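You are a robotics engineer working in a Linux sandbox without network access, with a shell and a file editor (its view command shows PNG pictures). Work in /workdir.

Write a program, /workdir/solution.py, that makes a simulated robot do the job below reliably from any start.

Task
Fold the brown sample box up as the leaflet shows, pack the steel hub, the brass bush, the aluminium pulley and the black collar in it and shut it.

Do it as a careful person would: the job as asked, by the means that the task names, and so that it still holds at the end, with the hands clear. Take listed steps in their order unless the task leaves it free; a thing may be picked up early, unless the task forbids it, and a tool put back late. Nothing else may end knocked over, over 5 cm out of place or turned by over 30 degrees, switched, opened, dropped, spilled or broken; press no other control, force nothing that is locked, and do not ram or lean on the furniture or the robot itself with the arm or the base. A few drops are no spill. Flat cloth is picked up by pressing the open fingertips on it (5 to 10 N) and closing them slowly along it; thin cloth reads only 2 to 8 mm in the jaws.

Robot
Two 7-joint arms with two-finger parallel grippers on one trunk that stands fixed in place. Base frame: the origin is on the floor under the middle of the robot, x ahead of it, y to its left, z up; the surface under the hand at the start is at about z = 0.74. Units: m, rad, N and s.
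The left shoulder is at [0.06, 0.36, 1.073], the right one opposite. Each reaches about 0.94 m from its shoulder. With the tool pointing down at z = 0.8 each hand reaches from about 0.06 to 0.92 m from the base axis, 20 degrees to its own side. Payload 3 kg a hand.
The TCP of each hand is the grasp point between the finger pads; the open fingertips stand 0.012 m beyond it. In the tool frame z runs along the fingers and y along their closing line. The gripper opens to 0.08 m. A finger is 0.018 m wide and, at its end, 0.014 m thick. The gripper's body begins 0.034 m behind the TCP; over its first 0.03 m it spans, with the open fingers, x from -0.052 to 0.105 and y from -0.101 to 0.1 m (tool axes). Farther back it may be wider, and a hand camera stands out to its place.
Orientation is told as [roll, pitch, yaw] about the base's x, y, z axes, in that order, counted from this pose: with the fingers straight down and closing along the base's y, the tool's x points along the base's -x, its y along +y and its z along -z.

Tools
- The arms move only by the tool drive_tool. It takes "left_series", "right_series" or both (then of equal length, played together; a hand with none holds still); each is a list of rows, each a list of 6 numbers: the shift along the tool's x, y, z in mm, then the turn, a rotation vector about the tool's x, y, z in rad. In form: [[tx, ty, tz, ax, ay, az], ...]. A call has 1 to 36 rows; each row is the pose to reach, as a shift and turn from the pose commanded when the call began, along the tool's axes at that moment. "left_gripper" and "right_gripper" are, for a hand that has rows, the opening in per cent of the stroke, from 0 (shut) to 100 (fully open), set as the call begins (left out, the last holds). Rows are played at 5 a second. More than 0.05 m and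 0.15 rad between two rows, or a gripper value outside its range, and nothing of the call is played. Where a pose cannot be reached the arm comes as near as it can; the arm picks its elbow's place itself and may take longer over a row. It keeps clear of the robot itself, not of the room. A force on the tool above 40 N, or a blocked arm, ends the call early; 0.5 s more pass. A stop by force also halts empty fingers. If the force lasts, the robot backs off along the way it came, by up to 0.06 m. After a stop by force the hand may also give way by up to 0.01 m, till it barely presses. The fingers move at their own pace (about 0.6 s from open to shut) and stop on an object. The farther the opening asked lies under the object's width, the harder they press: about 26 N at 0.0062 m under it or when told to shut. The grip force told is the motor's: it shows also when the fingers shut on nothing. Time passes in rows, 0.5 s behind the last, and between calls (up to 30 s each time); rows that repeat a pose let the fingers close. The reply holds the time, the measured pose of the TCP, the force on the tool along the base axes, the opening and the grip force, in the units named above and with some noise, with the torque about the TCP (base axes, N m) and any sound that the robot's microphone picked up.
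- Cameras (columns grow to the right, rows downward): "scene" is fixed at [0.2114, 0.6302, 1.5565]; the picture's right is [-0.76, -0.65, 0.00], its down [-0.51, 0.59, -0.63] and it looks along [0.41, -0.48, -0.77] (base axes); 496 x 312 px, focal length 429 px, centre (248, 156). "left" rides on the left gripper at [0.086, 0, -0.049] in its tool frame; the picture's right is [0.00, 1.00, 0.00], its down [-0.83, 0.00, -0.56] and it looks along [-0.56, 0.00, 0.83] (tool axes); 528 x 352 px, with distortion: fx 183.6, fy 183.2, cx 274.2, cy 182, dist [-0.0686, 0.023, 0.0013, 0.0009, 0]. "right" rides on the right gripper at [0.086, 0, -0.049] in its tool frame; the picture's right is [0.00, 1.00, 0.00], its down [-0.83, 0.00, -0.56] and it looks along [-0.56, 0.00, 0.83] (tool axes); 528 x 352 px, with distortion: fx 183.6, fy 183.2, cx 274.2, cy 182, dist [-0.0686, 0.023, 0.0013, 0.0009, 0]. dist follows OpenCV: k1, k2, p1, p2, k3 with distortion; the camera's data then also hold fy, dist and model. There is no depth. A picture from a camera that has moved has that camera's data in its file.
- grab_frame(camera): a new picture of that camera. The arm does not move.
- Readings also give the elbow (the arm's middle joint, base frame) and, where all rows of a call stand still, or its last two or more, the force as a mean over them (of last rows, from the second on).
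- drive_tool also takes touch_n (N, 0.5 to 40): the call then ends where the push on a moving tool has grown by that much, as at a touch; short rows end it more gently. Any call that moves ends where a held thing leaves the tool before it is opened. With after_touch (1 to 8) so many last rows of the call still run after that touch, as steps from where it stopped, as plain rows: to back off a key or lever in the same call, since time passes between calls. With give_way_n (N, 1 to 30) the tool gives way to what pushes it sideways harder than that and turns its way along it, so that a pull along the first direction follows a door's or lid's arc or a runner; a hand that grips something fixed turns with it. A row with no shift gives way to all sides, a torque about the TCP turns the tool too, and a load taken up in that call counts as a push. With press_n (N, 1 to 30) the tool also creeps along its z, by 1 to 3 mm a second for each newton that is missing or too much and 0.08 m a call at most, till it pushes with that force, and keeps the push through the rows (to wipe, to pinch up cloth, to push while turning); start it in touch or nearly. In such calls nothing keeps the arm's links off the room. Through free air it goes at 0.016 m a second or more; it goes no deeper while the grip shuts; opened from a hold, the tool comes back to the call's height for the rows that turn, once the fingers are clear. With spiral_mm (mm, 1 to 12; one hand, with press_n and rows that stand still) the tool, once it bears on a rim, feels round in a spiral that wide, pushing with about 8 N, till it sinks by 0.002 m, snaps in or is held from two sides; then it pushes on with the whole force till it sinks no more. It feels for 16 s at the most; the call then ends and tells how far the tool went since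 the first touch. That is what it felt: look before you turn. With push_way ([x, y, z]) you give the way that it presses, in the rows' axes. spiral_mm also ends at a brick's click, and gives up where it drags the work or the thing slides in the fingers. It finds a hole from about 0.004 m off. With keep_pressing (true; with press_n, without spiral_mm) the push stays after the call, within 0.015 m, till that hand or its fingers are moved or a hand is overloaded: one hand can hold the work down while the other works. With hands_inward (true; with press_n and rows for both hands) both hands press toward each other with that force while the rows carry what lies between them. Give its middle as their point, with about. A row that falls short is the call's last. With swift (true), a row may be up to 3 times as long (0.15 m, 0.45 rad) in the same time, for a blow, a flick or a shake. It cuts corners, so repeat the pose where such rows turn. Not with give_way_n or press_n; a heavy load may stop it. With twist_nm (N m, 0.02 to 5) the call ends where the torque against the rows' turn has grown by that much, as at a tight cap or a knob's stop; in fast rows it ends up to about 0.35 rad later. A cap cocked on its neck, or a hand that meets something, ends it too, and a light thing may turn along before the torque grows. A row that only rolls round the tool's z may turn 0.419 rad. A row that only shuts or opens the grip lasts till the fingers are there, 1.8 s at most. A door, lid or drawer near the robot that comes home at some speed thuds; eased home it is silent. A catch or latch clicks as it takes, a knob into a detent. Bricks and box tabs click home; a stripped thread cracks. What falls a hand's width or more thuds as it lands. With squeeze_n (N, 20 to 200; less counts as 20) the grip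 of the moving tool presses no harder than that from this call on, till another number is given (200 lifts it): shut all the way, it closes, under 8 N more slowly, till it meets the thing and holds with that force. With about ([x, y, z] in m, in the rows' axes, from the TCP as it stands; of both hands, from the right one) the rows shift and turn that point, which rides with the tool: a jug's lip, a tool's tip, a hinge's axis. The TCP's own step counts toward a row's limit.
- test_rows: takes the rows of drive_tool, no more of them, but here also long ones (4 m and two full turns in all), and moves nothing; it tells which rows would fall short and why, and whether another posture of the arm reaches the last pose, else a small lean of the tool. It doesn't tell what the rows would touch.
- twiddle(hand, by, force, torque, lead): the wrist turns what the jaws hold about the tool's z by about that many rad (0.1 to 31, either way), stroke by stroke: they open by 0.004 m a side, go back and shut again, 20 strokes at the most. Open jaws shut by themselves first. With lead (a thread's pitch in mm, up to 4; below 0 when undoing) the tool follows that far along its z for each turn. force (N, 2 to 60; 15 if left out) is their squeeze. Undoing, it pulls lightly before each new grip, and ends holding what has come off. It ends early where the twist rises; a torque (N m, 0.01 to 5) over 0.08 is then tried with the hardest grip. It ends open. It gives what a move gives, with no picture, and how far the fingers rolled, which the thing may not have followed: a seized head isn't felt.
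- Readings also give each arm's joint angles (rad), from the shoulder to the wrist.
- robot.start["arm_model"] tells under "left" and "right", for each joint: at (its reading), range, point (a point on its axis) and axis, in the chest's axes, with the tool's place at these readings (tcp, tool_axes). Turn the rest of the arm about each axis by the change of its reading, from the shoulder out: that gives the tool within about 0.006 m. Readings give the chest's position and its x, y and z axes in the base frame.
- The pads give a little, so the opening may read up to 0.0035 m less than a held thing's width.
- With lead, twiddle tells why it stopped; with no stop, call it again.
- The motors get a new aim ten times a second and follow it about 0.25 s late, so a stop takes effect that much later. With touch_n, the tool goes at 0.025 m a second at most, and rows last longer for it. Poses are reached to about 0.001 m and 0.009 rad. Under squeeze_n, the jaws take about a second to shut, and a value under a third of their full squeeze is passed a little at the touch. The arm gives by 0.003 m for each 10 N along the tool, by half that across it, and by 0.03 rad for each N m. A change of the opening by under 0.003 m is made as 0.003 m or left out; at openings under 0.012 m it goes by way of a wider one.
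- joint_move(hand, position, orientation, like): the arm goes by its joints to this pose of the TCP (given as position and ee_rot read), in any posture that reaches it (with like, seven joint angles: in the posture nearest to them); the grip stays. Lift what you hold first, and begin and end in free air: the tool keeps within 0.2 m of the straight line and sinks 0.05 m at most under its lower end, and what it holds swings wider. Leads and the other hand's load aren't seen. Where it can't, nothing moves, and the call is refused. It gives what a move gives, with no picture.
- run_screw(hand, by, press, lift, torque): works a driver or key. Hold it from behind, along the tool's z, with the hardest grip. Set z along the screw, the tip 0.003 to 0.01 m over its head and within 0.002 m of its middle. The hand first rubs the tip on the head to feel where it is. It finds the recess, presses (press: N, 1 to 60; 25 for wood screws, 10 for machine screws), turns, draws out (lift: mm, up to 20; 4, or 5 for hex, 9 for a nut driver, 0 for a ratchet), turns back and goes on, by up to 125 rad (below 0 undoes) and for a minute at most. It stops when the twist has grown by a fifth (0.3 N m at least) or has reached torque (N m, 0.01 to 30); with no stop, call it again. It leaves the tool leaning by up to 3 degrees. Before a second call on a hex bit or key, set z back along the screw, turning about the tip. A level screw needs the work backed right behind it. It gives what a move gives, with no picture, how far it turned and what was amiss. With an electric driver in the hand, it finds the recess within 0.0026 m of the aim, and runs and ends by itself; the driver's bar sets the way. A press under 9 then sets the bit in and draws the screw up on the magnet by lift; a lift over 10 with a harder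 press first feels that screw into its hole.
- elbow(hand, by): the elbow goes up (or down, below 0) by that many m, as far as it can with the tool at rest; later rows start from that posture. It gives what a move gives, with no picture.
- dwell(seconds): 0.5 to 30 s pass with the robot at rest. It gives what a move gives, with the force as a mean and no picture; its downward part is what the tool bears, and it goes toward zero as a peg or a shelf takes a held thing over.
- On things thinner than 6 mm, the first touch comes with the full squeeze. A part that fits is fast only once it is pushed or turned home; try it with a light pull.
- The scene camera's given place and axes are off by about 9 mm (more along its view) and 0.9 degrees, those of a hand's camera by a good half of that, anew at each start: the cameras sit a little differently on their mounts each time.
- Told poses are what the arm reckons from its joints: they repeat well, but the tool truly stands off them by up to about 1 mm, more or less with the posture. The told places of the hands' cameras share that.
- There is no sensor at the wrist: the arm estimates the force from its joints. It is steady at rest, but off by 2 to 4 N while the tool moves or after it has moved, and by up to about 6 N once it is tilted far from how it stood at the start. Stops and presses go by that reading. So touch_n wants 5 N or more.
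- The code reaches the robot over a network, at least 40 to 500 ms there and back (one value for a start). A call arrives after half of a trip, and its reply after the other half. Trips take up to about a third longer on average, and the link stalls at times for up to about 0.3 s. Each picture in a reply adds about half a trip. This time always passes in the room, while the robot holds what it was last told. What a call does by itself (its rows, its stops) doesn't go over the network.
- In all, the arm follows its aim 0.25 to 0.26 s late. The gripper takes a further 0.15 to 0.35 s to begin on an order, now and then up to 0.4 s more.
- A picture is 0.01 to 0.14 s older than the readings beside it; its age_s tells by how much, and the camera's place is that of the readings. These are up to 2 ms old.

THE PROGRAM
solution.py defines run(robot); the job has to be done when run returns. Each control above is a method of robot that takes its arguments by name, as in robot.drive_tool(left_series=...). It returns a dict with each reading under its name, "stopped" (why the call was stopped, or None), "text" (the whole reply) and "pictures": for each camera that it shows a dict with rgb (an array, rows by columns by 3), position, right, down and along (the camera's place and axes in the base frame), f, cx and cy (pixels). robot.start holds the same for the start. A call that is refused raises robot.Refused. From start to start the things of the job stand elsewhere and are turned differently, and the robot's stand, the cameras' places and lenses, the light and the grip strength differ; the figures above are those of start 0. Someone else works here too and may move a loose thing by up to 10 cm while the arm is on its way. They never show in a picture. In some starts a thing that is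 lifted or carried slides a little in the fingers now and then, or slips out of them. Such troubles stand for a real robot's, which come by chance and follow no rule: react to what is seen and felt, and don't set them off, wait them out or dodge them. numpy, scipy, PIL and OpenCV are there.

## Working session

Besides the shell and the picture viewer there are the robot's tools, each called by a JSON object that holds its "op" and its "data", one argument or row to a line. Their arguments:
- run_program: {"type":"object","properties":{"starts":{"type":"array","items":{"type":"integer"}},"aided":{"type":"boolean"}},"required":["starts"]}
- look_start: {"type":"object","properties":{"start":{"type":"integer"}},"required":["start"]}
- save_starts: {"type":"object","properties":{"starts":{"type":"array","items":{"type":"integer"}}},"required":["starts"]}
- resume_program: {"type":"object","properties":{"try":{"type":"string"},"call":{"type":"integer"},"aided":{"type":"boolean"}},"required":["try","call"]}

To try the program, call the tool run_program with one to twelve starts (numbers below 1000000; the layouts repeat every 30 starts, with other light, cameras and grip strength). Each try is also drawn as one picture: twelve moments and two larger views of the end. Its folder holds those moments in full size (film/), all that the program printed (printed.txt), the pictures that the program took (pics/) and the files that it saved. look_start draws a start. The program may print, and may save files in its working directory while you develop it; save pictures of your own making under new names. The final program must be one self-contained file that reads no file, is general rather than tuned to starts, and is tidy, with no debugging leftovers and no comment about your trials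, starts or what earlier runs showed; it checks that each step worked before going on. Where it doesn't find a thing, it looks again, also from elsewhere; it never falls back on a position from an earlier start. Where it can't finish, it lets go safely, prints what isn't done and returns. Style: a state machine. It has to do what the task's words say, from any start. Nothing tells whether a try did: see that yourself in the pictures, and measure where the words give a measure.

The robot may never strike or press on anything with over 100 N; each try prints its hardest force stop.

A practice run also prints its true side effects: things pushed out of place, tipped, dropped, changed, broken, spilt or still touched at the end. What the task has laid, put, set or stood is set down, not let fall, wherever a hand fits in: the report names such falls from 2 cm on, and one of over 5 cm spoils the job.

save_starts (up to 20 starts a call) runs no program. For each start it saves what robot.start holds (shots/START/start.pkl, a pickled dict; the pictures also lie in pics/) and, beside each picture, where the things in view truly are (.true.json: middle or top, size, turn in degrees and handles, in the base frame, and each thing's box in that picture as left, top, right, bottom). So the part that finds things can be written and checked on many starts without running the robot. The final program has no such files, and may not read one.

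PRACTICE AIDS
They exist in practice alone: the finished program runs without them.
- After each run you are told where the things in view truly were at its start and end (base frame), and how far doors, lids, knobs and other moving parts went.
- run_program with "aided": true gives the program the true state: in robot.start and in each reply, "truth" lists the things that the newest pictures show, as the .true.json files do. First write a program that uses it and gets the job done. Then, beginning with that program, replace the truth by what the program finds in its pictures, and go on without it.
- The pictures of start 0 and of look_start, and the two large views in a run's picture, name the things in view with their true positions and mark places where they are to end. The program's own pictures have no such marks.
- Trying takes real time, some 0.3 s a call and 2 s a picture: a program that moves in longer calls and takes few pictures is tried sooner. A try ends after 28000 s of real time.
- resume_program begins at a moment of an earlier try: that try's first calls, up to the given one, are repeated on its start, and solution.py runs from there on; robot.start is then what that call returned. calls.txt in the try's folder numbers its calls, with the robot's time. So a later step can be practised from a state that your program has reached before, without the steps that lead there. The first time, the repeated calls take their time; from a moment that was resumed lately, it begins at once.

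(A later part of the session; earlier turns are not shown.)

{"op": "run_program", "data": {
  "starts": [117,129,123,106,114,121,122,125,110,111,104,107],
  "aided": false
}}

```text
start 117: the program ran to its end; ended at 1663 s after 722 calls; force stops 0; side effects: none; picture: runs/120_start117/film.png
truly, at the start (base frame, m): brown sample box middle [0.406, 0.178, 0.741], turned -3.0 degrees; steel hub middle [0.633, -0.035, 0.75], turned 87.0 degrees; brown sample box inside top [0.406, 0.179, 0.743], turned -3.0 degrees; brass bush middle [0.509, -0.02, 0.75], turned -91.0 degrees; aluminium pulley middle [0.534, -0.157, 0.75], turned -110.0 degrees; black collar middle [0.435, -0.099, 0.748], turned 109.0 degrees; brown sample box right back ear middle [0.522, 0.271, 0.741], turned to 0.0 degrees (shut 90.0, open 0.0); brown sample box back wall middle [0.412, 0.278, 0.741], turned to -0.0 degrees (shut 90.0, open 0.0); brown sample box right lid wing middle [0.517, 0.371, 0.741], turned to 0.0 degrees (shut 90.0, open 0.0); brown sample box lid middle [0.417, 0.374, 0.741], turned to 0.0 degrees (shut 90.0, open 0.0); brown sample box right side middle [0.516, 0.171, 0.741], turned to 0.0 degrees (shut 90.0, open 0.0); brown sample box left back ear middle [0.301, 0.284, 0.741], turned to 0.0 degrees (shut 90.0, open 0.0); brown sample box left lid wing middle [0.317, 0.382, 0.741], turned to 0.0 degrees (shut 90.0, open 0.0); brown sample box lid flap middle [0.422, 0.464, 0.741], turned to 0.0 degrees (shut 90.0, open 0.0); brown sample box left side middle [0.295, 0.184, 0.741], turned to 0.0 degrees (shut 90.0, open 0.0); brown sample box right front ear middle [0.51, 0.069, 0.741], turned to -0.0 degrees (shut 90.0, open 0.0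)
truly, at the end (base frame, m): brown sample box left lid wing middle [0.337, -0.092, 0.77], turned to 91.7 degrees (shut 90.0, open 0.0); brown sample box right lid wing middle [0.482, -0.164, 0.77], turned to 94.2 degrees (shut 90.0, open 0.0); brown sample box left side middle [0.33, -0.093, 0.766], turned to 89.3 degrees (shut 90.0, open 0.0); brown sample box right side middle [0.486, -0.17, 0.766], turned to 89.3 degrees (shut 90.0, open 0.0); brown sample box lid middle [0.411, -0.126, 0.789], turned to 93.2 degrees (shut 90.0, open 0.0); brown sample box back wall middle [0.443, -0.062, 0.766], turned to 87.4 degrees (shut 90.0, open 0.0); brown sample box wall top middle [0.376, -0.198, 0.79], turned to 80.6 degrees (shut 90.0, open 0.0); brown sample box inner wall middle [0.377, -0.194, 0.767], turned to 98.4 degrees (shut 90.0, open 0.0); brown sample box front wall middle [0.374, -0.201, 0.766], turned to 89.5 degrees (shut 90.0, open 0.0)
truly, parts that move: brown sample box right back ear turns from 90 (shut) to 0 (open) degrees: 0 at the start, -14.6 to 140 on the way, 89.4 at the end; brown sample box back wall turns from 90 (shut) to 0 (open) degrees: -0 at the start, -0.7 to 90.5 on the way, 87.4 at the end; brown sample box right lid wing turns from 90 (shut) to 0 (open) degrees: 0 at the start, 0 to 158.4 on the way, 94.2 at the end; brown sample box lid turns from 90 (shut) to 0 (open) degrees: 0 at the start, -0.3 to 93.2 on the way, 93.2 at the end; brown sample box right side turns from 90 (shut) to 0 (open) degrees: 0 at the start, 0 to 143 on the way, 89.3 at the end; brown sample box left back ear turns from 90 (shut) to 0 (open) degrees: 0 at the start, -18 to 141.1 on the way, 89.4 at the end; brown sample box left lid wing turns from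 90 (shut) to 0 (open) degrees: 0 at the start, 0 to 154.2 on the way, 91.7 at the end; brown sample box lid flap turns from 90 (shut) to 0 (open) degrees: 0 at the start, 0 to 103.1 on the way, 86.5 at the end
The box is folded, packed and shut.

start 129: the program ran to its end; ended at 2211 s after 832 calls; force stops 0; side effects: none; picture: runs/120_start129/film.png
truly, at the start (base frame, m): brown sample box middle [0.452, 0.194, 0.741], turned -25.0 degrees; steel hub middle [0.704, -0.157, 0.75], turned 147.0 degrees; brown sample box inside top [0.453, 0.195, 0.743], turned -25.0 degrees; brass bush middle [0.403, -0.143, 0.75], turned 119.0 degrees; aluminium pulley middle [0.577, -0.17, 0.75], turned 48.0 degrees; black collar middle [0.485, 0.004, 0.748], turned -44.0 degrees; brown sample box right lid wing middle [0.627, 0.332, 0.741], turned to 0.0 degrees (shut 90.0, open 0.0); brown sample box right back ear middle [0.595, 0.238, 0.741], turned to 0.0 degrees (shut 90.0, open 0.0); leaflet middle [0.783, 0.212, 0.873], turned -102.0 degrees; brown sample box lid middle [0.535, 0.372, 0.741], turned to 0.0 degrees (shut 90.0, open 0.0); brown sample box back wall middle [0.495, 0.285, 0.741], turned to -0.0 degrees (shut 90.0, open 0.0); brown sample box lid flap middle [0.573, 0.454, 0.741], turned to 0.0 degrees (shut 90.0, open 0.0); brown sample box right side middle [0.553, 0.147, 0.741], turned to 0.0 degrees (shut 90.0, open 0.0); brown sample box left lid wing middle [0.445, 0.417, 0.741], turned to 0.0 degrees (shut 90.0, open 0.0); brown sample box left back ear middle [0.394, 0.331, 0.741], turned to 0.0 degrees (shut 90.0, open 0.0); brown sample box left side middle [0.352, 0.24, 0.741], turned to 0.0 degrees (shut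 90.0, open 0.0)
truly, at the end (base frame, m): brown sample box right lid wing middle [0.503, -0.117, 0.771], turned to 94.9 degrees (shut 90.0, open 0.0); brown sample box left lid wing middle [0.353, -0.056, 0.771], turned to 92.4 degrees (shut 90.0, open 0.0); brown sample box right side middle [0.508, -0.123, 0.766], turned to 89.3 degrees (shut 90.0, open 0.0); brown sample box left side middle [0.347, -0.058, 0.766], turned to 89.3 degrees (shut 90.0, open 0.0); brown sample box lid middle [0.43, -0.084, 0.789], turned to 92.8 degrees (shut 90.0, open 0.0); brown sample box back wall middle [0.456, -0.018, 0.766], turned to 87.7 degrees (shut 90.0, open 0.0); brown sample box wall top middle [0.4, -0.159, 0.79], turned to 79.3 degrees (shut 90.0, open 0.0); brown sample box lid flap middle [0.403, -0.151, 0.769], turned to 86.9 degrees (shut 90.0, open 0.0); brown sample box inner wall middle [0.401, -0.155, 0.767], turned to 99.7 degrees (shut 90.0, open 0.0); brown sample box front wall middle [0.399, -0.162, 0.766], turned to 89.5 degrees (shut 90.0, open 0.0); leaflet middle [0.796, 0.219, 0.873], turned -100.0 degrees
truly, parts that move: brown sample box right lid wing turns from 90 (shut) to 0 (open) degrees: 0 at the start, 0 to 159 on the way, 94.9 at the end; brown sample box right back ear turns from 90 (shut) to 0 (open) degrees: 0 at the start, -14.4 to 141.6 on the way, 89.4 at the end; brown sample box lid turns from 90 (shut) to 0 (open) degrees: 0 at the start, -0.3 to 92.8 on the way, 92.8 at the end; brown sample box back wall turns from 90 (shut) to 0 (open) degrees: -0 at the start, -0.8 to 90.5 on the way, 87.7 at the end; brown sample box lid flap turns from 90 (shut) to 0 (open) degrees: 0 at the start, 0 to 103.7 on the way, 86.9 at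 the end; brown sample box right side turns from 90 (shut) to 0 (open) degrees: 0 at the start, 0 to 142.9 on the way, 89.3 at the end; brown sample box left lid wing turns from 90 (shut) to 0 (open) degrees: 0 at the start, 0 to 155 on the way, 92.4 at the end; brown sample box left back ear turns from 90 (shut) to 0 (open) degrees: 0 at the start, -13.6 to 141.9 on the way, 89.4 at the end
Setback while folding the wings: the left hand could not get to its place
The box is folded, packed and shut.

start 123: the program ran to its end; ended at 1579 s after 639 calls; force stops 0; side effects: none; picture: runs/120_start123/film.png
truly, at the start (base frame, m): brown sample box middle [0.502, 0.18, 0.741], turned 19.0 degrees; steel hub middle [0.44, -0.061, 0.75], turned -78.0 degrees; brown sample box inside top [0.502, 0.182, 0.743], turned 19.0 degrees; brass bush middle [0.635, -0.007, 0.75], turned 103.0 degrees; aluminium pulley middle [0.655, -0.217, 0.75], turned 153.0 degrees; black collar middle [0.4, -0.27, 0.748], turned 99.0 degrees; brown sample box right side middle [0.607, 0.217, 0.741], turned to 0.0 degrees (shut 90.0, open 0.0); brown sample box right back ear middle [0.574, 0.311, 0.741], turned to 0.0 degrees (shut 90.0, open 0.0); brown sample box back wall middle [0.469, 0.275, 0.741], turned to -0.0 degrees (shut 90.0, open 0.0); brown sample box front wall middle [0.536, 0.085, 0.741], turned to -0.0 degrees (shut 90.0, open 0.0); brown sample box right lid wing middle [0.532, 0.401, 0.741], turned to 0.0 degrees (shut 90.0, open 0.0); brown sample box lid middle [0.438, 0.366, 0.741], turned to 0.0 degrees (shut 90.0, open 0.0); brown sample box right front ear middle [0.64, 0.12, 0.741], turned to -0.0 degrees (shut 90.0, open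 0.0); brown sample box left side middle [0.398, 0.144, 0.741], turned to 0.0 degrees (shut 90.0, open 0.0); brown sample box left back ear middle [0.365, 0.239, 0.741], turned to 0.0 degrees (shut 90.0, open 0.0); brown sample box wall top middle [0.545, 0.059, 0.741], turned to -0.0 degrees (shut 90.0, open 0.0)
truly, at the end (base frame, m): brown sample box right lid wing middle [0.5, -0.153, 0.771], turned to 95.0 degrees (shut 90.0, open 0.0); brown sample box left lid wing middle [0.357, -0.079, 0.771], turned to 93.6 degrees (shut 90.0, open 0.0); brown sample box right side middle [0.504, -0.159, 0.766], turned to 89.2 degrees (shut 90.0, open 0.0); brown sample box left side middle [0.349, -0.08, 0.766], turned to 89.2 degrees (shut 90.0, open 0.0); brown sample box lid middle [0.43, -0.113, 0.789], turned to 92.8 degrees (shut 90.0, open 0.0); brown sample box back wall middle [0.462, -0.051, 0.766], turned to 87.4 degrees (shut 90.0, open 0.0); brown sample box wall top middle [0.393, -0.185, 0.79], turned to 80.0 degrees (shut 90.0, open 0.0); brown sample box inner wall middle [0.395, -0.182, 0.767], turned to 99.0 degrees (shut 90.0, open 0.0); brown sample box front wall middle [0.391, -0.188, 0.766], turned to 89.5 degrees (shut 90.0, open 0.0); leaflet middle [0.858, 0.172, 0.873], turned -76.0 degrees
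truly, parts that move: brown sample box right side turns from 90 (shut) to 0 (open) degrees: 0 at the start, 0 to 143.4 on the way, 89.2 at the end; brown sample box right back ear turns from 90 (shut) to 0 (open) degrees: 0 at the start, -16.3 to 141.8 on the way, 89.4 at the end; brown sample box back wall turns from 90 (shut) to 0 (open) degrees: -0 at the start, -1 to 90.5 on the way, 87.4 at the end; brown sample box front wall turns from 90 (shut) to 0 (open) degrees: -0 at the start, -0 to 91.4 on the way, 89.5 at the end; brown sample box right lid wing turns from 90 (shut) to 0 (open) degrees: 0 at the start, 0 to 159.7 on the way, 95 at the end; brown sample box lid turns from 90 (shut) to 0 (open) degrees: 0 at the start, -0.3 to 92.8 on the way, 92.8 at the end; brown sample box right front ear turns from 90 (shut) to 0 (open) degrees: -0 at the start, -15.9 to 140.7 on the way, 89.6 at the end; brown sample box left side turns from 90 (shut) to 0 (open) degrees: 0 at the start, 0 to 143.1 on the way, 89.2 at the end
The box is folded, packed and shut.

start 106: the program ran to its end; ended at 1893 s after 700 calls; force stops 0; side effects: none; picture: runs/120_start106/film.png
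truly, at the start (base frame, m): brown sample box middle [0.568, 0.277, 0.741], turned -7.0 degrees; steel hub middle [0.838, -0.129, 0.75], turned 172.0 degrees; brown sample box inside top [0.568, 0.278, 0.743], turned -7.0 degrees; brass bush middle [0.666, -0.1, 0.75], turned 51.0 degrees; aluminium pulley middle [0.679, -0.171, 0.75], turned 167.0 degrees; black collar middle [0.807, 0.081, 0.748], turned -126.0 degrees; brown sample box left back ear middle [0.472, 0.39, 0.741], turned to 0.0 degrees (shut 90.0, open 0.0); brown sample box left side middle [0.458, 0.291, 0.741], turned to 0.0 degrees (shut 90.0, open 0.0); brown sample box back wall middle [0.581, 0.376, 0.741], turned to -0.0 degrees (shut 90.0, open 0.0); brown sample box left lid wing middle [0.495, 0.487, 0.741], turned to 0.0 degrees (shut 90.0, open 0.0); brown sample box left front ear middle [0.445, 0.189, 0.741], turned to -0.0 degrees (shut 90.0, open 0.0); brown sample box lid middle [0.594, 0.471, 0.741], turned to 0.0 degrees (shut 90.0, open 0.0); brown sample box front wall middle [0.555, 0.177, 0.741], turned to -0.0 degrees (shut 90.0, open 0.0); brown sample box wall top middle [0.551, 0.149, 0.741], turned to -0.0 degrees (shut 90.0, open 0.0); brown sample box right back ear middle [0.691, 0.361, 0.741], turned to 0.0 degrees (shut 90.0, open 0.0); brown sample box right side middle [0.678, 0.262, 0.741], turned to 0.0 degrees (shut 90.0, open 0.0)
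truly, at the end (base frame, m): brown sample box right lid wing middle [0.602, -0.172, 0.771], turned to 92.1 degrees (shut 90.0, open 0.0); brown sample box left lid wing middle [0.46, -0.093, 0.771], turned to 91.7 degrees (shut 90.0, open 0.0); brown sample box right side middle [0.605, -0.178, 0.766], turned to 89.3 degrees (shut 90.0, open 0.0); brown sample box left side middle [0.453, -0.095, 0.766], turned to 89.3 degrees (shut 90.0, open 0.0); brown sample box lid middle [0.533, -0.13, 0.789], turned to 92.9 degrees (shut 90.0, open 0.0); brown sample box back wall middle [0.567, -0.068, 0.766], turned to 87.4 degrees (shut 90.0, open 0.0); brown sample box wall top middle [0.494, -0.201, 0.79], turned to 80.5 degrees (shut 90.0, open 0.0); brown sample box inner wall middle [0.496, -0.197, 0.767], turned to 98.5 degrees (shut 90.0, open 0.0); brown sample box front wall middle [0.492, -0.204, 0.766], turned to 89.5 degrees (shut 90.0, open 0.0)
truly, parts that move: brown sample box left back ear turns from 90 (shut) to 0 (open) degrees: 0 at the start, -11.8 to 143.8 on the way, 89.4 at the end; brown sample box left side turns from 90 (shut) to 0 (open) degrees: 0 at the start, 0 to 141.7 on the way, 89.3 at the end; brown sample box back wall turns from 90 (shut) to 0 (open) degrees: -0 at the start, -1 to 90.5 on the way, 87.4 at the end; brown sample box left lid wing turns from 90 (shut) to 0 (open) degrees: 0 at the start, 0 to 154.1 on the way, 91.7 at the end; brown sample box left front ear turns from 90 (shut) to 0 (open) degrees: -0 at the start, -11.5 to 141.5 on the way, 89.6 at the end; brown sample box lid turns from 90 (shut) to 0 (open) degrees: 0 at the start, -0.3 to 92.9 on the way, 92.9 at the end; brown sample box front wall turns from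 90 (shut) to 0 (open) degrees: -0 at the start, -0.1 to 92.2 on the way, 89.5 at the end; brown sample box wall top turns from 90 (shut) to 0 (open) degrees: -0 at the start, -0.2 to 80.5 on the way, 80.5 at the end
The box is folded, packed and shut.

start 114: the program ran to its end; ended at 1080 s after 469 calls; force stops 5, the hardest at 52 N; side effects: none; picture: runs/120_start114/film.png
truly, at the start (base frame, m): brown sample box middle [0.494, 0.268, 0.741], turned 144.0 degrees; steel hub middle [0.589, -0.207, 0.75], turned -152.0 degrees; brown sample box inside top [0.493, 0.266, 0.743], turned 144.0 degrees; brass bush middle [0.423, -0.154, 0.75], turned -126.0 degrees; aluminium pulley middle [0.794, -0.141, 0.75], turned -90.0 degrees; black collar middle [0.513, -0.145, 0.748], turned 125.0 degrees; brown sample box back wall middle [0.436, 0.186, 0.741], turned to -0.0 degrees (shut 90.0, open 0.0); brown sample box left back ear middle [0.526, 0.122, 0.741], turned to 0.0 degrees (shut 90.0, open 0.0); brown sample box left side middle [0.584, 0.203, 0.741], turned to -0.0 degrees (shut 90.0, open 0.0); brown sample box right back ear middle [0.346, 0.25, 0.741], turned to 0.0 degrees (shut 90.0, open 0.0); brown sample box right side middle [0.404, 0.332, 0.741], turned to 0.0 degrees (shut 90.0, open 0.0); brown sample box lid middle [0.38, 0.108, 0.741], turned to -0.0 degrees (shut 90.0, open 0.0); brown sample box front wall middle [0.553, 0.35, 0.741], turned to -0.0 degrees (shut 90.0, open 0.0); brown sample box left lid wing middle [0.46, 0.047, 0.741], turned to 0.0 degrees (shut 90.0, open 0.0); brown sample box wall top middle [0.569, 0.372, 0.741], turned to -0.0 degrees (shut 90.0, open 0.0); brown sample box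 left front ear middle [0.644, 0.287, 0.741], turned to -0.0 degrees (shut 90.0, open 0.0)
truly, at the end (base frame, m): brown sample box middle [0.506, 0.054, 0.742], turned -21.0 degrees; steel hub middle [0.589, -0.207, 0.75], turned -152.0 degrees; brown sample box inside top [0.507, 0.055, 0.743], turned -21.0 degrees; brass bush middle [0.365, -0.251, 0.75], turned -126.0 degrees; aluminium pulley middle [0.794, -0.141, 0.75], turned -90.0 degrees; black collar middle [0.636, -0.145, 0.748], turned 115.0 degrees; brown sample box inner wall middle [0.471, -0.038, 0.803], turned to 45.9 degrees (shut 90.0, open 0.0); brown sample box wall top middle [0.466, -0.049, 0.78], turned to 31.3 degrees (shut 90.0, open 0.0); brown sample box right front ear middle [0.534, -0.039, 0.768], turned to 83.0 degrees (shut 90.0, open 0.0); brown sample box front wall middle [0.472, -0.033, 0.759], turned to 46.2 degrees (shut 90.0, open 0.0); brown sample box left front ear middle [0.423, 0.004, 0.768], turned to 85.1 degrees (shut 90.0, open 0.0); brown sample box lid middle [0.577, 0.237, 0.741], turned to 0.0 degrees (shut 90.0, open 0.0); brown sample box right side middle [0.588, 0.022, 0.766], turned to 85.7 degrees (shut 90.0, open 0.0); brown sample box lid flap middle [0.609, 0.322, 0.742], turned to 0.3 degrees (shut 90.0, open 0.0); brown sample box left lid wing middle [0.484, 0.276, 0.742], turned to 0.1 degrees (shut 90.0, open 0.0); brown sample box left back ear middle [0.476, 0.147, 0.767], turned to 84.6 degrees (shut 90.0, open 0.0)
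truly, parts that move: brown sample box back wall turns from 90 (shut) to 0 (open) degrees: -0 at the start, -0.6 to 6 on the way, -0 at the end; brown sample box left back ear turns from 90 (shut) to 0 (open) degrees: 0 at the start, -17 to 143.4 on the way, 84.6 at the end; brown sample box left side turns from 90 (shut) to 0 (open) degrees: -0 at the start, -0 to 143.7 on the way, 85.8 at the end; brown sample box right back ear turns from 90 (shut) to 0 (open) degrees: 0 at the start, -16.8 to 142.2 on the way, 83.3 at the end; brown sample box right side turns from 90 (shut) to 0 (open) degrees: 0 at the start, 0 to 143.6 on the way, 85.7 at the end; brown sample box lid turns from 90 (shut) to 0 (open) degrees: -0 at the start, -0 to 0.8 on the way, 0 at the end; brown sample box front wall turns from 90 (shut) to 0 (open) degrees: -0 at the start, -0 to 91.6 on the way, 46.2 at the end; brown sample box left lid wing turns from 90 (shut) to 0 (open) degrees: 0 at the start, 0 to 0.1 on the way, 0.1 at the end
Setback while locking the inner wall: stopped in row 8 (left hand): the force on the tool passed its limit at 40 N (the readings are from after the stop); the commanded pose is now the measured one
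Setback while locking the inner wall: stopped in row 3 (right hand): the force on the tool passed its limit at 52 N (the readings are from after the stop); the commanded pose is now the measured one
Setback while locking the inner wall: stopped in row 4 (right hand): the force on the tool passed its limit at 43 N (the readings are from after the stop); the commanded pose is now the measured one
Setback while locking the inner wall: stopped in row 5 (right hand): the force on the tool passed its limit at 43 N (the readings are from after the stop); the commanded pose is now the measured one
Setback while locking the inner wall: stopped in row 4 (right hand): the force on the tool passed its limit at 45 N (the readings are from after the stop); the commanded pose is now the measured one
Not done: locking the inner wall, folding the wings, folding the flap, folding the back wall up, packing the parts, shutting the lid

start 121: the program ran to its end; ended at 1668 s after 705 calls; force stops 0; side effects: none; picture: runs/120_start121/film.png
truly, at the start (base frame, m): brown sample box middle [0.664, 0.223, 0.741], turned 13.0 degrees; steel hub middle [0.481, -0.196, 0.75], turned 3.0 degrees; brown sample box inside top [0.664, 0.225, 0.743], turned 13.0 degrees; brass bush middle [0.643, 0.001, 0.75], turned -10.0 degrees; aluminium pulley middle [0.643, -0.072, 0.75], turned -78.0 degrees; black collar middle [0.503, 0.01, 0.748], turned 73.0 degrees; brown sample box back wall middle [0.641, 0.321, 0.741], turned to -0.0 degrees (shut 90.0, open 0.0); brown sample box left back ear middle [0.534, 0.296, 0.741], turned to 0.0 degrees (shut 90.0, open 0.0); brown sample box lid middle [0.62, 0.414, 0.741], turned to 0.0 degrees (shut 90.0, open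 0.0); brown sample box left lid wing middle [0.522, 0.395, 0.741], turned to 0.0 degrees (shut 90.0, open 0.0); brown sample box left side middle [0.556, 0.198, 0.741], turned to 0.0 degrees (shut 90.0, open 0.0); brown sample box right back ear middle [0.749, 0.345, 0.741], turned to 0.0 degrees (shut 90.0, open 0.0); brown sample box right lid wing middle [0.717, 0.44, 0.741], turned to 0.0 degrees (shut 90.0, open 0.0); brown sample box lid flap middle [0.6, 0.503, 0.741], turned to 0.0 degrees (shut 90.0, open 0.0); brown sample box right side middle [0.772, 0.248, 0.741], turned to 0.0 degrees (shut 90.0, open 0.0); brown sample box front wall middle [0.687, 0.125, 0.741], turned to -0.0 degrees (shut 90.0, open 0.0)
truly, at the end (base frame, m): brown sample box right lid wing middle [0.618, -0.173, 0.771], turned to 94.9 degrees (shut 90.0, open 0.0); brown sample box left lid wing middle [0.475, -0.098, 0.771], turned to 93.4 degrees (shut 90.0, open 0.0); brown sample box right side middle [0.622, -0.179, 0.766], turned to 89.2 degrees (shut 90.0, open 0.0); brown sample box left side middle [0.469, -0.098, 0.766], turned to 89.2 degrees (shut 90.0, open 0.0); brown sample box lid middle [0.548, -0.133, 0.789], turned to 91.2 degrees (shut 90.0, open 0.0); brown sample box back wall middle [0.582, -0.07, 0.766], turned to 88.9 degrees (shut 90.0, open 0.0); brown sample box wall top middle [0.511, -0.203, 0.79], turned to 77.9 degrees (shut 90.0, open 0.0); brown sample box inner wall middle [0.513, -0.2, 0.767], turned to 101.0 degrees (shut 90.0, open 0.0); brown sample box front wall middle [0.51, -0.206, 0.766], turned to 89.5 degrees (shut 90.0, open 0.0); leaflet middle [0.958, 0.165, 0.873], turned -90.0 degrees
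truly, parts that move: brown sample box back wall turns from 90 (shut) to 0 (open) degrees: -0 at the start, -1 to 90.5 on the way, 88.9 at the end; brown sample box left back ear turns from 90 (shut) to 0 (open) degrees: 0 at the start, -13.8 to 142.8 on the way, 89.5 at the end; brown sample box lid turns from 90 (shut) to 0 (open) degrees: 0 at the start, -0.3 to 91.2 on the way, 91.2 at the end; brown sample box left lid wing turns from 90 (shut) to 0 (open) degrees: 0 at the start, 0 to 156.6 on the way, 93.4 at the end; brown sample box left side turns from 90 (shut) to 0 (open) degrees: 0 at the start, 0 to 142.7 on the way, 89.2 at the end; brown sample box right back ear turns from 90 (shut) to 0 (open) degrees: 0 at the start, -13.9 to 142.5 on the way, 89.5 at the end; brown sample box right lid wing turns from 90 (shut) to 0 (open) degrees: 0 at the start, 0 to 159.1 on the way, 94.9 at the end; brown sample box lid flap turns from 90 (shut) to 0 (open) degrees: 0 at the start, 0 to 105.1 on the way, 88.8 at the end
The box is folded, packed and shut.

start 122: the program ran to its end; ended at 3253 s after 1171 calls; force stops 0; side effects: none; picture: runs/120_start122/film.png
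truly, at the start (base frame, m): brown sample box middle [0.478, 0.178, 0.741], turned -12.0 degrees; steel hub middle [0.376, -0.115, 0.75], turned 135.0 degrees; brown sample box inside top [0.478, 0.18, 0.743], turned -12.0 degrees; brass bush middle [0.52, -0.147, 0.75], turned 39.0 degrees; aluminium pulley middle [0.689, -0.071, 0.75], turned 175.0 degrees; black collar middle [0.48, -0.246, 0.748], turned 100.0 degrees; leaflet middle [0.8, 0.218, 0.873], turned -79.0 degrees; brown sample box right side middle [0.586, 0.155, 0.741], turned to 0.0 degrees (shut 90.0, open 0.0); brown sample box right back ear middle [0.607, 0.253, 0.741], turned to 0.0 degrees (shut 90.0, open 0.0); brown sample box right front ear middle [0.564, 0.055, 0.741], turned to -0.0 degrees (shut 90.0, open 0.0); brown sample box back wall middle [0.499, 0.277, 0.741], turned to -0.0 degrees (shut 90.0, open 0.0); brown sample box right lid wing middle [0.618, 0.351, 0.741], turned to 0.0 degrees (shut 90.0, open 0.0); brown sample box front wall middle [0.456, 0.08, 0.741], turned to -0.0 degrees (shut 90.0, open 0.0); brown sample box lid middle [0.519, 0.37, 0.741], turned to 0.0 degrees (shut 90.0, open 0.0); brown sample box wall top middle [0.45, 0.053, 0.741], turned to -0.0 degrees (shut 90.0, open 0.0); brown sample box inner wall middle [0.444, 0.027, 0.741], turned to 0.0 degrees (shut 90.0, open 0.0)
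truly, at the end (base frame, m): brown sample box middle [0.411, -0.131, 0.741], turned -25.0 degrees; steel hub middle [0.352, -0.258, 0.75], turned 133.0 degrees; brown sample box inside top [0.411, -0.129, 0.743], turned -25.0 degrees; brass bush middle [0.596, -0.154, 0.75], turned 43.0 degrees; aluminium pulley middle [0.367, -0.145, 0.753], turned -139.0 degrees; black collar middle [0.572, -0.234, 0.748], turned 95.0 degrees; brown sample box wall top middle [0.38, -0.197, 0.79], turned to 78.5 degrees (shut 90.0, open 0.0); brown sample box inner wall middle [0.381, -0.194, 0.767], turned to 100.4 degrees (shut 90.0, open 0.0); brown sample box front wall middle [0.378, -0.2, 0.766], turned to 89.5 degrees (shut 90.0, open 0.0); brown sample box right side middle [0.489, -0.167, 0.766], turned to 88.8 degrees (shut 90.0, open 0.0); brown sample box right back ear middle [0.497, -0.088, 0.766], turned to 85.1 degrees (shut 90.0, open 0.0); brown sample box right lid wing middle [0.548, -0.026, 0.839], turned to 94.4 degrees (shut 90.0, open 0.0); brown sample box left side middle [0.332, -0.094, 0.766], turned to 88.6 degrees (shut 90.0, open 0.0); brown sample box back wall middle [0.45, -0.045, 0.758], turned to 43.2 degrees (shut 90.0, open 0.0); brown sample box lid middle [0.48, 0.018, 0.824], turned to 0.1 degrees (shut 90.0, open 0.0); brown sample box left back ear middle [0.388, -0.037, 0.766], turned to 85.0 degrees (shut 90.0, open 0.0)
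truly, parts that move: brown sample box right side turns from 90 (shut) to 0 (open) degrees: 0 at the start, 0 to 144.5 on the way, 88.8 at the end; brown sample box right back ear turns from 90 (shut) to 0 (open) degrees: 0 at the start, -19.1 to 141.1 on the way, 85.1 at the end; brown sample box right front ear turns from 90 (shut) to 0 (open) degrees: -0 at the start, -18.8 to 141.1 on the way, 89.6 at the end; brown sample box back wall turns from 90 (shut) to 0 (open) degrees: -0 at the start, -0.9 to 43.4 on the way, 43.2 at the end; brown sample box right lid wing turns from 90 (shut) to 0 (open) degrees: 0 at the start, 0 to 158 on the way, 94.4 at the end; brown sample box front wall turns from 90 (shut) to 0 (open) degrees: -0 at the start, -0 to 91.5 on the way, 89.5 at the end; brown sample box lid turns from 90 (shut) to 0 (open) degrees: 0 at the start, -0.3 to 11 on the way, 0.1 at the end; brown sample box wall top turns from 90 (shut) to 0 (open) degrees: -0 at the start, -0.2 to 80.5 on the way, 78.5 at the end
Setback while laying the blank ready: stopped in row 2 (right hand): the held thing left the tool; the commanded pose is now the measured one
Setback while packing the parts: not all parts are seen in their places
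Setback while packing the parts: not all parts are seen in their places
Setback while packing the parts: not all parts are seen in their places
Setback while packing the parts: not all parts are seen in their places
Setback while packing the parts: not all parts are seen in their places
Not done: packing the parts, shutting the lid

start 125: the program ran to its end; ended at 1919 s after 824 calls; force stops 1, the hardest at 40 N; side effects: none; picture: runs/120_start125/film.png
truly, at the start (base frame, m): brown sample box middle [0.514, 0.131, 0.741], turned -15.0 degrees; steel hub middle [0.658, -0.061, 0.75], turned 53.0 degrees; brown sample box inside top [0.515, 0.133, 0.743], turned -15.0 degrees; brass bush middle [0.573, -0.067, 0.75], turned -66.0 degrees; aluminium pulley middle [0.755, -0.118, 0.75], turned -179.0 degrees; black collar middle [0.671, -0.18, 0.748], turned -173.0 degrees; brown sample box back wall middle [0.54, 0.228, 0.741], turned to -0.0 degrees (shut 90.0, open 0.0); brown sample box left back ear middle [0.433, 0.256, 0.741], turned to 0.0 degrees (shut 90.0, open 0.0); brown sample box left side middle [0.407, 0.159, 0.741], turned to 0.0 degrees (shut 90.0, open 0.0); brown sample box lid middle [0.564, 0.321, 0.741], turned to 0.0 degrees (shut 90.0, open 0.0); brown sample box left lid wing middle [0.468, 0.349, 0.741], turned to 0.0 degrees (shut 90.0, open 0.0); brown sample box right back ear middle [0.647, 0.2, 0.741], turned to 0.0 degrees (shut 90.0, open 0.0); brown sample box inner wall middle [0.475, -0.019, 0.741], turned to 0.0 degrees (shut 90.0, open 0.0); brown sample box right side middle [0.622, 0.103, 0.741], turned to 0.0 degrees (shut 90.0, open 0.0); brown sample box right lid wing middle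 [0.662, 0.298, 0.741], turned to 0.0 degrees (shut 90.0, open 0.0); brown sample box front wall middle [0.489, 0.033, 0.741], turned to -0.0 degrees (shut 90.0, open 0.0)
truly, at the end (base frame, m): brown sample box right lid wing middle [0.564, -0.16, 0.77], turned to 94.4 degrees (shut 90.0, open 0.0); brown sample box left lid wing middle [0.417, -0.091, 0.77], turned to 93.1 degrees (shut 90.0, open 0.0); brown sample box right side middle [0.568, -0.166, 0.766], turned to 89.3 degrees (shut 90.0, open 0.0); brown sample box left side middle [0.41, -0.093, 0.766], turned to 89.3 degrees (shut 90.0, open 0.0); brown sample box lid middle [0.492, -0.123, 0.789], turned to 93.2 degrees (shut 90.0, open 0.0); brown sample box back wall middle [0.522, -0.059, 0.766], turned to 87.4 degrees (shut 90.0, open 0.0); brown sample box wall top middle [0.458, -0.196, 0.79], turned to 79.4 degrees (shut 90.0, open 0.0); brown sample box inner wall middle [0.459, -0.193, 0.767], turned to 99.6 degrees (shut 90.0, open 0.0); brown sample box front wall middle [0.456, -0.199, 0.766], turned to 89.5 degrees (shut 90.0, open 0.0); leaflet middle [0.869, 0.213, 0.873], turned -103.0 degrees
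truly, parts that move: brown sample box back wall turns from 90 (shut) to 0 (open) degrees: -0 at the start, -1 to 90.5 on the way, 87.4 at the end; brown sample box left back ear turns from 90 (shut) to 0 (open) degrees: 0 at the start, -18.1 to 141.8 on the way, 89.5 at the end; brown sample box left side turns from 90 (shut) to 0 (open) degrees: 0 at the start, 0 to 144.2 on the way, 89.3 at the end; brown sample box lid turns from 90 (shut) to 0 (open) degrees: 0 at the start, -0.3 to 93.2 on the way, 93.2 at the end; brown sample box left lid wing turns from 90 (shut) to 0 (open) degrees: 0 at the start, 0 to 156.4 on the way, 93.1 at the end; brown sample box right back ear turns from 90 (shut) to 0 (open) degrees: 0 at the start, -14.1 to 142.1 on the way, 89.5 at the end; brown sample box inner wall turns from 90 (shut) to 0 (open) degrees: 0 at the start, -0.4 to 119.1 on the way, 99.6 at the end; brown sample box right side turns from 90 (shut) to 0 (open) degrees: 0 at the start, 0 to 142.8 on the way, 89.3 at the end
Setback while folding the sides up: the edge of the card was not felt
Setback while folding the sides up: stopped in row 16 (right hand): the force on the tool passed its limit at 40 N (the readings are from after the stop); the commanded pose is now the measured one
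Setback while folding the front wall up: the front stands at -14 degrees
The box is folded, packed and shut.

start 110: the program ran to its end; ended at 1823 s after 724 calls; force stops 0; side effects: none; picture: runs/120_start110/film.png
truly, at the start (base frame, m): brown sample box middle [0.547, 0.227, 0.741], turned -19.0 degrees; steel hub middle [0.686, 0.001, 0.75], turned 99.0 degrees; brown sample box inside top [0.547, 0.229, 0.743], turned -19.0 degrees; brass bush middle [0.636, -0.15, 0.75], turned -58.0 degrees; aluminium pulley middle [0.622, -0.072, 0.75], turned -162.0 degrees; black collar middle [0.723, -0.123, 0.748], turned 74.0 degrees; brown sample box back wall middle [0.58, 0.322, 0.741], turned to -0.0 degrees (shut 90.0, open 0.0); brown sample box left side middle [0.442, 0.264, 0.741], turned to 0.0 degrees (shut 90.0, open 0.0); brown sample box front wall middle [0.513, 0.132, 0.741], turned to -0.0 degrees (shut 90.0, open 0.0); brown sample box right side middle [0.651, 0.191, 0.741], turned to 0.0 degrees (shut 90.0, open 0.0); brown sample box left back ear middle [0.475, 0.358, 0.741], turned to 0.0 degrees (shut 90.0, open 0.0); brown sample box wall top middle [0.504, 0.106, 0.741], turned to -0.0 degrees (shut 90.0, open 0.0); brown sample box left front ear middle [0.409, 0.167, 0.741], turned to -0.0 degrees (shut 90.0, open 0.0); brown sample box right back ear middle [0.684, 0.286, 0.741], turned to 0.0 degrees (shut 90.0, open 0.0); brown sample box inner wall middle [0.496, 0.081, 0.741], turned to 0.0 degrees (shut 90.0, open 0.0); brown sample box right front ear middle [0.617, 0.094, 0.741], turned to -0.0 degrees (shut 90.0, open 0.0)
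truly, at the end (base frame, m): brown sample box right lid wing middle [0.595, -0.119, 0.77], turned to 93.9 degrees (shut 90.0, open 0.0); brown sample box left lid wing middle [0.446, -0.055, 0.77], turned to 89.7 degrees (shut 90.0, open 0.0); brown sample box right side middle [0.6, -0.124, 0.766], turned to 89.2 degrees (shut 90.0, open 0.0); brown sample box left side middle [0.44, -0.056, 0.766], turned to 89.2 degrees (shut 90.0, open 0.0); brown sample box lid middle [0.522, -0.085, 0.789], turned to 91.2 degrees (shut 90.0, open 0.0); brown sample box back wall middle [0.55, -0.019, 0.766], turned to 89.6 degrees (shut 90.0, open 0.0); brown sample box wall top middle [0.491, -0.157, 0.79], turned to 78.1 degrees (shut 90.0, open 0.0); brown sample box inner wall middle [0.493, -0.154, 0.767], turned to 100.8 degrees (shut 90.0, open 0.0); brown sample box front wall middle [0.49, -0.16, 0.766], turned to 89.5 degrees (shut 90.0, open 0.0)
truly, parts that move: brown sample box back wall turns from 90 (shut) to 0 (open) degrees: -0 at the start, -0.9 to 90.5 on the way, 89.6 at the end; brown sample box left side turns from 90 (shut) to 0 (open) degrees: 0 at the start, 0 to 141.5 on the way, 89.2 at the end; brown sample box front wall turns from 90 (shut) to 0 (open) degrees: -0 at the start, -0.4 to 91.4 on the way, 89.5 at the end; brown sample box right side turns from 90 (shut) to 0 (open) degrees: 0 at the start, 0 to 143 on the way, 89.2 at the end; brown sample box left back ear turns from 90 (shut) to 0 (open) degrees: 0 at the start, -11.3 to 144 on the way, 89.5 at the end; brown sample box wall top turns from 90 (shut) to 0 (open) degrees: -0 at the start, -0.2 to 80.1 on the way, 78.1 at the end; brown sample box left front ear turns from 90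 (shut) to 0 (open) degrees: -0 at the start, -11.1 to 143.3 on the way, 89.6 at the end; brown sample box right back ear turns from 90 (shut) to 0 (open) degrees: 0 at the start, -14.6 to 143.3 on the way, 89.5 at the end
The box is folded, packed and shut.

start 111: the program ran to its end; ended at 1857 s after 717 calls; force stops 0; side effects: steel hub was let fall 5 cm into its place; picture: runs/120_start111/film.png
truly, at the start (base frame, m): brown sample box middle [0.443, 0.296, 0.741], turned -15.0 degrees; steel hub middle [0.357, 0.052, 0.75], turned -46.0 degrees; brown sample box inside top [0.444, 0.298, 0.743], turned -15.0 degrees; brass bush middle [0.611, -0.062, 0.75], turned -125.0 degrees; aluminium pulley middle [0.57, 0.036, 0.75], turned 108.0 degrees; black collar middle [0.392, -0.105, 0.748], turned 160.0 degrees; brown sample box back wall middle [0.469, 0.394, 0.741], turned to -0.0 degrees (shut 90.0, open 0.0); brown sample box right back ear middle [0.576, 0.365, 0.741], turned to 0.0 degrees (shut 90.0, open 0.0); brown sample box lid middle [0.494, 0.486, 0.741], turned to 0.0 degrees (shut 90.0, open 0.0); brown sample box right side middle [0.55, 0.268, 0.741], turned to 0.0 degrees (shut 90.0, open 0.0); brown sample box right lid wing middle [0.592, 0.463, 0.741], turned to 0.0 degrees (shut 90.0, open 0.0); brown sample box left back ear middle [0.362, 0.422, 0.741], turned to 0.0 degrees (shut 90.0, open 0.0); leaflet middle [0.769, 0.305, 0.873], turned -89.0 degrees; brown sample box left lid wing middle [0.398, 0.515, 0.741], turned to 0.0 degrees (shut 90.0, open 0.0); brown sample box inner wall middle [0.403, 0.147, 0.741], turned to 0.0 degrees (shut 90.0, open 0.0); brown sample box left side middle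 [0.336, 0.325, 0.741], turned to 0.0 degrees (shut 90.0, open 0.0)
truly, at the end (base frame, m): brown sample box left lid wing middle [0.337, -0.096, 0.771], turned to 90.7 degrees (shut 90.0, open 0.0); brown sample box right lid wing middle [0.485, -0.164, 0.771], turned to 94.5 degrees (shut 90.0, open 0.0); brown sample box left side middle [0.331, -0.098, 0.766], turned to 89.3 degrees (shut 90.0, open 0.0); brown sample box right side middle [0.488, -0.171, 0.766], turned to 89.3 degrees (shut 90.0, open 0.0); brown sample box lid middle [0.413, -0.128, 0.789], turned to 92.9 degrees (shut 90.0, open 0.0); brown sample box back wall middle [0.442, -0.064, 0.766], turned to 87.6 degrees (shut 90.0, open 0.0); brown sample box wall top middle [0.379, -0.201, 0.79], turned to 82.4 degrees (shut 90.0, open 0.0); brown sample box inner wall middle [0.38, -0.197, 0.767], turned to 96.7 degrees (shut 90.0, open 0.0); brown sample box front wall middle [0.377, -0.204, 0.766], turned to 89.4 degrees (shut 90.0, open 0.0)
truly, parts that move: brown sample box back wall turns from 90 (shut) to 0 (open) degrees: -0 at the start, -0.4 to 90.5 on the way, 87.6 at the end; brown sample box right back ear turns from 90 (shut) to 0 (open) degrees: 0 at the start, -18.9 to 142.4 on the way, 89.4 at the end; brown sample box lid turns from 90 (shut) to 0 (open) degrees: 0 at the start, -0.3 to 92.9 on the way, 92.9 at the end; brown sample box right side turns from 90 (shut) to 0 (open) degrees: 0 at the start, 0 to 144.5 on the way, 89.3 at the end; brown sample box right lid wing turns from 90 (shut) to 0 (open) degrees: 0 at the start, 0 to 158.5 on the way, 94.5 at the end; brown sample box left back ear turns from 90 (shut) to 0 (open) degrees: 0 at the start, -18.2 to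 142.8 on the way, 89.4 at the end; brown sample box left lid wing turns from 90 (shut) to 0 (open) degrees: 0 at the start, 0 to 152.2 on the way, 90.7 at the end; brown sample box inner wall turns from 90 (shut) to 0 (open) degrees: 0 at the start, 0 to 119.8 on the way, 96.7 at the end
Setback while packing the parts: stopped in row 5 (right hand): the held thing left the tool; the commanded pose is now the measured one
The box is folded, packed and shut.

start 104: the program ran to its end; ended at 1721 s after 722 calls; force stops 0; side effects: none; picture: runs/120_start104/film.png
truly, at the start (base frame, m): brown sample box middle [0.656, 0.298, 0.741], turned -12.0 degrees; steel hub middle [0.756, 0.101, 0.75], turned 94.0 degrees; brown sample box inside top [0.656, 0.3, 0.743], turned -12.0 degrees; brass bush middle [0.725, -0.028, 0.75], turned 80.0 degrees; aluminium pulley middle [0.576, -0.236, 0.75], turned -61.0 degrees; black collar middle [0.526, -0.103, 0.748], turned 76.0 degrees; brown sample box left back ear middle [0.569, 0.42, 0.741], turned to 0.0 degrees (shut 90.0, open 0.0); brown sample box left side middle [0.548, 0.322, 0.741], turned to 0.0 degrees (shut 90.0, open 0.0); brown sample box back wall middle [0.677, 0.397, 0.741], turned to -0.0 degrees (shut 90.0, open 0.0); brown sample box left lid wing middle [0.6, 0.514, 0.741], turned to 0.0 degrees (shut 90.0, open 0.0); brown sample box left front ear middle [0.526, 0.222, 0.741], turned to -0.0 degrees (shut 90.0, open 0.0); brown sample box lid middle [0.698, 0.49, 0.741], turned to 0.0 degrees (shut 90.0, open 0.0); brown sample box front wall middle [0.635, 0.2, 0.741], turned to -0.0 degrees (shut 90.0, open 0.0); brown sample box wall top middle [0.629, 0.173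, 0.741], turned to -0.0 degrees (shut 90.0, open 0.0); brown sample box inner wall middle [0.623, 0.147, 0.741], turned to 0.0 degrees (shut 90.0, open 0.0); brown sample box right back ear middle [0.785, 0.373, 0.741], turned to 0.0 degrees (shut 90.0, open 0.0)
truly, at the end (base frame, m): brown sample box left lid wing middle [0.47, -0.094, 0.771], turned to 91.1 degrees (shut 90.0, open 0.0); brown sample box right lid wing middle [0.612, -0.172, 0.771], turned to 93.8 degrees (shut 90.0, open 0.0); brown sample box left side middle [0.463, -0.095, 0.766], turned to 89.2 degrees (shut 90.0, open 0.0); brown sample box right side middle [0.616, -0.178, 0.766], turned to 89.2 degrees (shut 90.0, open 0.0); brown sample box lid middle [0.543, -0.131, 0.789], turned to 92.4 degrees (shut 90.0, open 0.0); brown sample box back wall middle [0.577, -0.069, 0.766], turned to 87.8 degrees (shut 90.0, open 0.0); brown sample box wall top middle [0.504, -0.201, 0.79], turned to 79.1 degrees (shut 90.0, open 0.0); brown sample box inner wall middle [0.506, -0.198, 0.767], turned to 99.9 degrees (shut 90.0, open 0.0); brown sample box front wall middle [0.503, -0.204, 0.766], turned to 89.5 degrees (shut 90.0, open 0.0); leaflet middle [0.93, 0.193, 0.873], turned -99.0 degrees
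truly, parts that move: brown sample box left back ear turns from 90 (shut) to 0 (open) degrees: 0 at the start, -16 to 141.7 on the way, 89.4 at the end; brown sample box left side turns from 90 (shut) to 0 (open) degrees: 0 at the start, 0 to 143.3 on the way, 89.2 at the end; brown sample box back wall turns from 90 (shut) to 0 (open) degrees: -0 at the start, -0.8 to 90.5 on the way, 87.8 at the end; brown sample box left lid wing turns from 90 (shut) to 0 (open) degrees: 0 at the start, 0 to 153 on the way, 91.1 at the end; brown sample box left front ear turns from 90 (shut) to 0 (open) degrees: -0 at the start, -15 to 143.4 on the way, 89.6 at the end; brown sample box lid turns from 90 (shut) to 0 (open) degrees: 0 at the start, -0.3 to 92.4 on the way, 92.4 at the end; brown sample box front wall turns from 90 (shut) to 0 (open) degrees: -0 at the start, -0 to 91.6 on the way, 89.5 at the end; brown sample box wall top turns from 90 (shut) to 0 (open) degrees: -0 at the start, -0.2 to 80.4 on the way, 79.1 at the end
The box is folded, packed and shut.

start 107: the program ran to its end; ended at 1687 s after 706 calls; force stops 0; side effects: none; picture: runs/120_start107/film.png
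truly, at the start (base frame, m): brown sample box middle [0.581, 0.267, 0.741], turned 25.0 degrees; steel hub middle [0.712, -0.096, 0.75], turned -30.0 degrees; brown sample box inside top [0.581, 0.269, 0.743], turned 25.0 degrees; brass bush middle [0.541, -0.01, 0.75], turned 53.0 degrees; aluminium pulley middle [0.485, -0.176, 0.75], turned -30.0 degrees; black collar middle [0.651, -0.003, 0.748], turned -157.0 degrees; brown sample box left side middle [0.481, 0.22, 0.741], turned to 0.0 degrees (shut 90.0, open 0.0); brown sample box back wall middle [0.539, 0.358, 0.741], turned to -0.0 degrees (shut 90.0, open 0.0); brown sample box front wall middle [0.624, 0.176, 0.741], turned to -0.0 degrees (shut 90.0, open 0.0); brown sample box right side middle [0.682, 0.314, 0.741], turned to 0.0 degrees (shut 90.0, open 0.0); brown sample box wall top middle [0.635, 0.151, 0.741], turned to -0.0 degrees (shut 90.0, open 0.0); brown sample box left back ear middle [0.439, 0.311, 0.741], turned to 0.0 degrees (shut 90.0, open 0.0); brown sample box left front ear middle [0.524, 0.128, 0.741], turned to -0.0 degrees (shut 90.0, open 0.0); brown sample box inner wall middle [0.647, 0.126, 0.741], turned to 0.0 degrees (shut 90.0, open 0.0); brown sample box right back ear middle [0.639, 0.404, 0.741], turned to 0.0 degrees (shut 90.0, open 0.0); brown sample box right front ear middle [0.725, 0.221, 0.741], turned to -0.0 degrees (shut 90.0, open 0.0)
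truly, at the end (base frame, m): brown sample box left lid wing middle [0.488, -0.097, 0.771], turned to 91.0 degrees (shut 90.0, open 0.0); brown sample box right lid wing middle [0.631, -0.174, 0.771], turned to 94.7 degrees (shut 90.0, open 0.0); brown sample box left side middle [0.482, -0.098, 0.766], turned to 89.2 degrees (shut 90.0, open 0.0); brown sample box right side middle [0.634, -0.181, 0.766], turned to 89.2 degrees (shut 90.0, open 0.0); brown sample box lid middle [0.561, -0.133, 0.789], turned to 92.8 degrees (shut 90.0, open 0.0); brown sample box back wall middle [0.595, -0.071, 0.766], turned to 87.4 degrees (shut 90.0, open 0.0); brown sample box wall top middle [0.523, -0.204, 0.79], turned to 79.7 degrees (shut 90.0, open 0.0); brown sample box inner wall middle [0.525, -0.201, 0.767], turned to 99.3 degrees (shut 90.0, open 0.0); brown sample box front wall middle [0.521, -0.207, 0.766], turned to 89.5 degrees (shut 90.0, open 0.0)
truly, parts that move: brown sample box left side turns from 90 (shut) to 0 (open) degrees: 0 at the start, 0 to 142.5 on the way, 89.2 at the end; brown sample box back wall turns from 90 (shut) to 0 (open) degrees: -0 at the start, -0.4 to 90.5 on the way, 87.4 at the end; brown sample box front wall turns from 90 (shut) to 0 (open) degrees: -0 at the start, -0 to 91.4 on the way, 89.5 at the end; brown sample box right side turns from 90 (shut) to 0 (open) degrees: 0 at the start, 0 to 144.4 on the way, 89.2 at the end; brown sample box wall top turns from 90 (shut) to 0 (open) degrees: -0 at the start, -0.2 to 79.7 on the way, 79.7 at the end; brown sample box left back ear turns from 90 (shut) to 0 (open) degrees: 0 at the start, -13.4 to 141.9 on the way, 89.5 at the end; brown sample box left front ear turns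 from 90 (shut) to 0 (open) degrees: -0 at the start, -13.2 to 143.5 on the way, 89.6 at the end; brown sample box inner wall turns from 90 (shut) to 0 (open) degrees: 0 at the start, 0 to 108.9 on the way, 99.3 at the end
The box is folded, packed and shut.
```

```bash
cd /workdir && md5sum solution.py; ls runs/120_start122 runs/120_start122/pics | head -30; ls runs/120_start122/pics | wc -l; cat v/seq.py; cat v/ends.py; head -5 runs/120_start122/calls.txt | cut -c1-300
```

```text
99c81abe188af94705082697b55d8bad  solution.py
runs/120_start122:
calls.txt
film
film.png
pics
printed.txt
solution.py

runs/120_start122/pics:
000_left.json
000_left.png
000_right.json
000_right.png
000_scene.json
000_scene.png
002_left.json
002_left.png
003_right.json
003_right.png
006_left.json
006_left.png
007_right.json
007_right.png
009_left.json
009_left.png
012_left.json
012_left.png
014_left.json
014_left.png
017_left.json
530
import sys,glob,json,re
from PIL import Image,ImageDraw
d,lo,hi,cam=sys.argv[1],int(sys.argv[2]),int(sys.argv[3]),sys.argv[4]
ps=[p for p in glob.glob(f'runs/{d}/pics/*.png') if lo<=int(p.split('/')[-1].split('_')[0])<=hi and (cam=='both' or cam in p.split('/')[-1])]
ps.sort(key=lambda p:int(p.split('/')[-1].split('_')[0]))
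W=5;w,h=330,220
M=Image.new('RGB',(W*w,((len(ps)+W-1)//W)*h))
for i,p in enumerate(ps):
    im=Image.open(p).convert('RGB').resize((w,h),Image.LANCZOS); c=json.load(open(p.replace('.png','.json')))
    ImageDraw.Draw(im).text((3,3),p.split('/')[-1]+' '+str([round(v,2) for v in c['position']]),fill=(255,255,0)); M.paste(im,((i%W)*w,(i//W)*h))
M.save('/tmp/seq.png');print(len(ps))
import sys,glob,json,re,numpy as np
from PIL import Image,ImageDraw
run=sys.argv[1]
dirs=sorted(glob.glob(f'runs/{run}_start*'),key=lambda d:int(d.split('start')[1]))
tiles=[];ends=[]
for d in dirs:
    js=sorted(glob.glob(d+'/pics/*right.json'),key=lambda p:int(re.findall(r'(\d+)_right',p)[0]))
    best=None
    for p in js:
        c=json.load(open(p)); z=c['position'][2]
        if abs(z-(0.74+0.130+0.061))<0.004: best=p
    im=Image.open(best.replace('.json','.png')).convert('RGB').crop((124,70,424,290)) if best else Image.new('RGB',(300,220))
    ImageDraw.Draw(im).text((3,3),d.split('_')[1]+' '+(best or '').split('/')[-1],fill=(255,255,0)); tiles.append(im)
    e=Image.open(sorted(glob.glob(d+'/film/*.png'))[-1]).convert('RGB'); e=e.resize((400,int(400*e.height/e.width)),Image.LANCZOS)
    ImageDraw.Draw(e).text((3,3),d.split('_')[1],fill=(255,255,0)); ends.append(e)
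for name,ts in (('inside',tiles),('ends',ends)):
    w,h=ts[0].size; M=Image.new('RGB',(4*w,((len(ts)+3)//4)*h))
    for i,t in enumerate(ts): M.paste(t,((i%4)*w,(i//4)*h))
    M.save(f'/tmp/{name}_{run}.png')
1 2.6 s drive_tool
2 3.1 s grab_frame
3 3.9 s grab_frame
4 6.5 s drive_tool
5 6.9 s grab_frame
```

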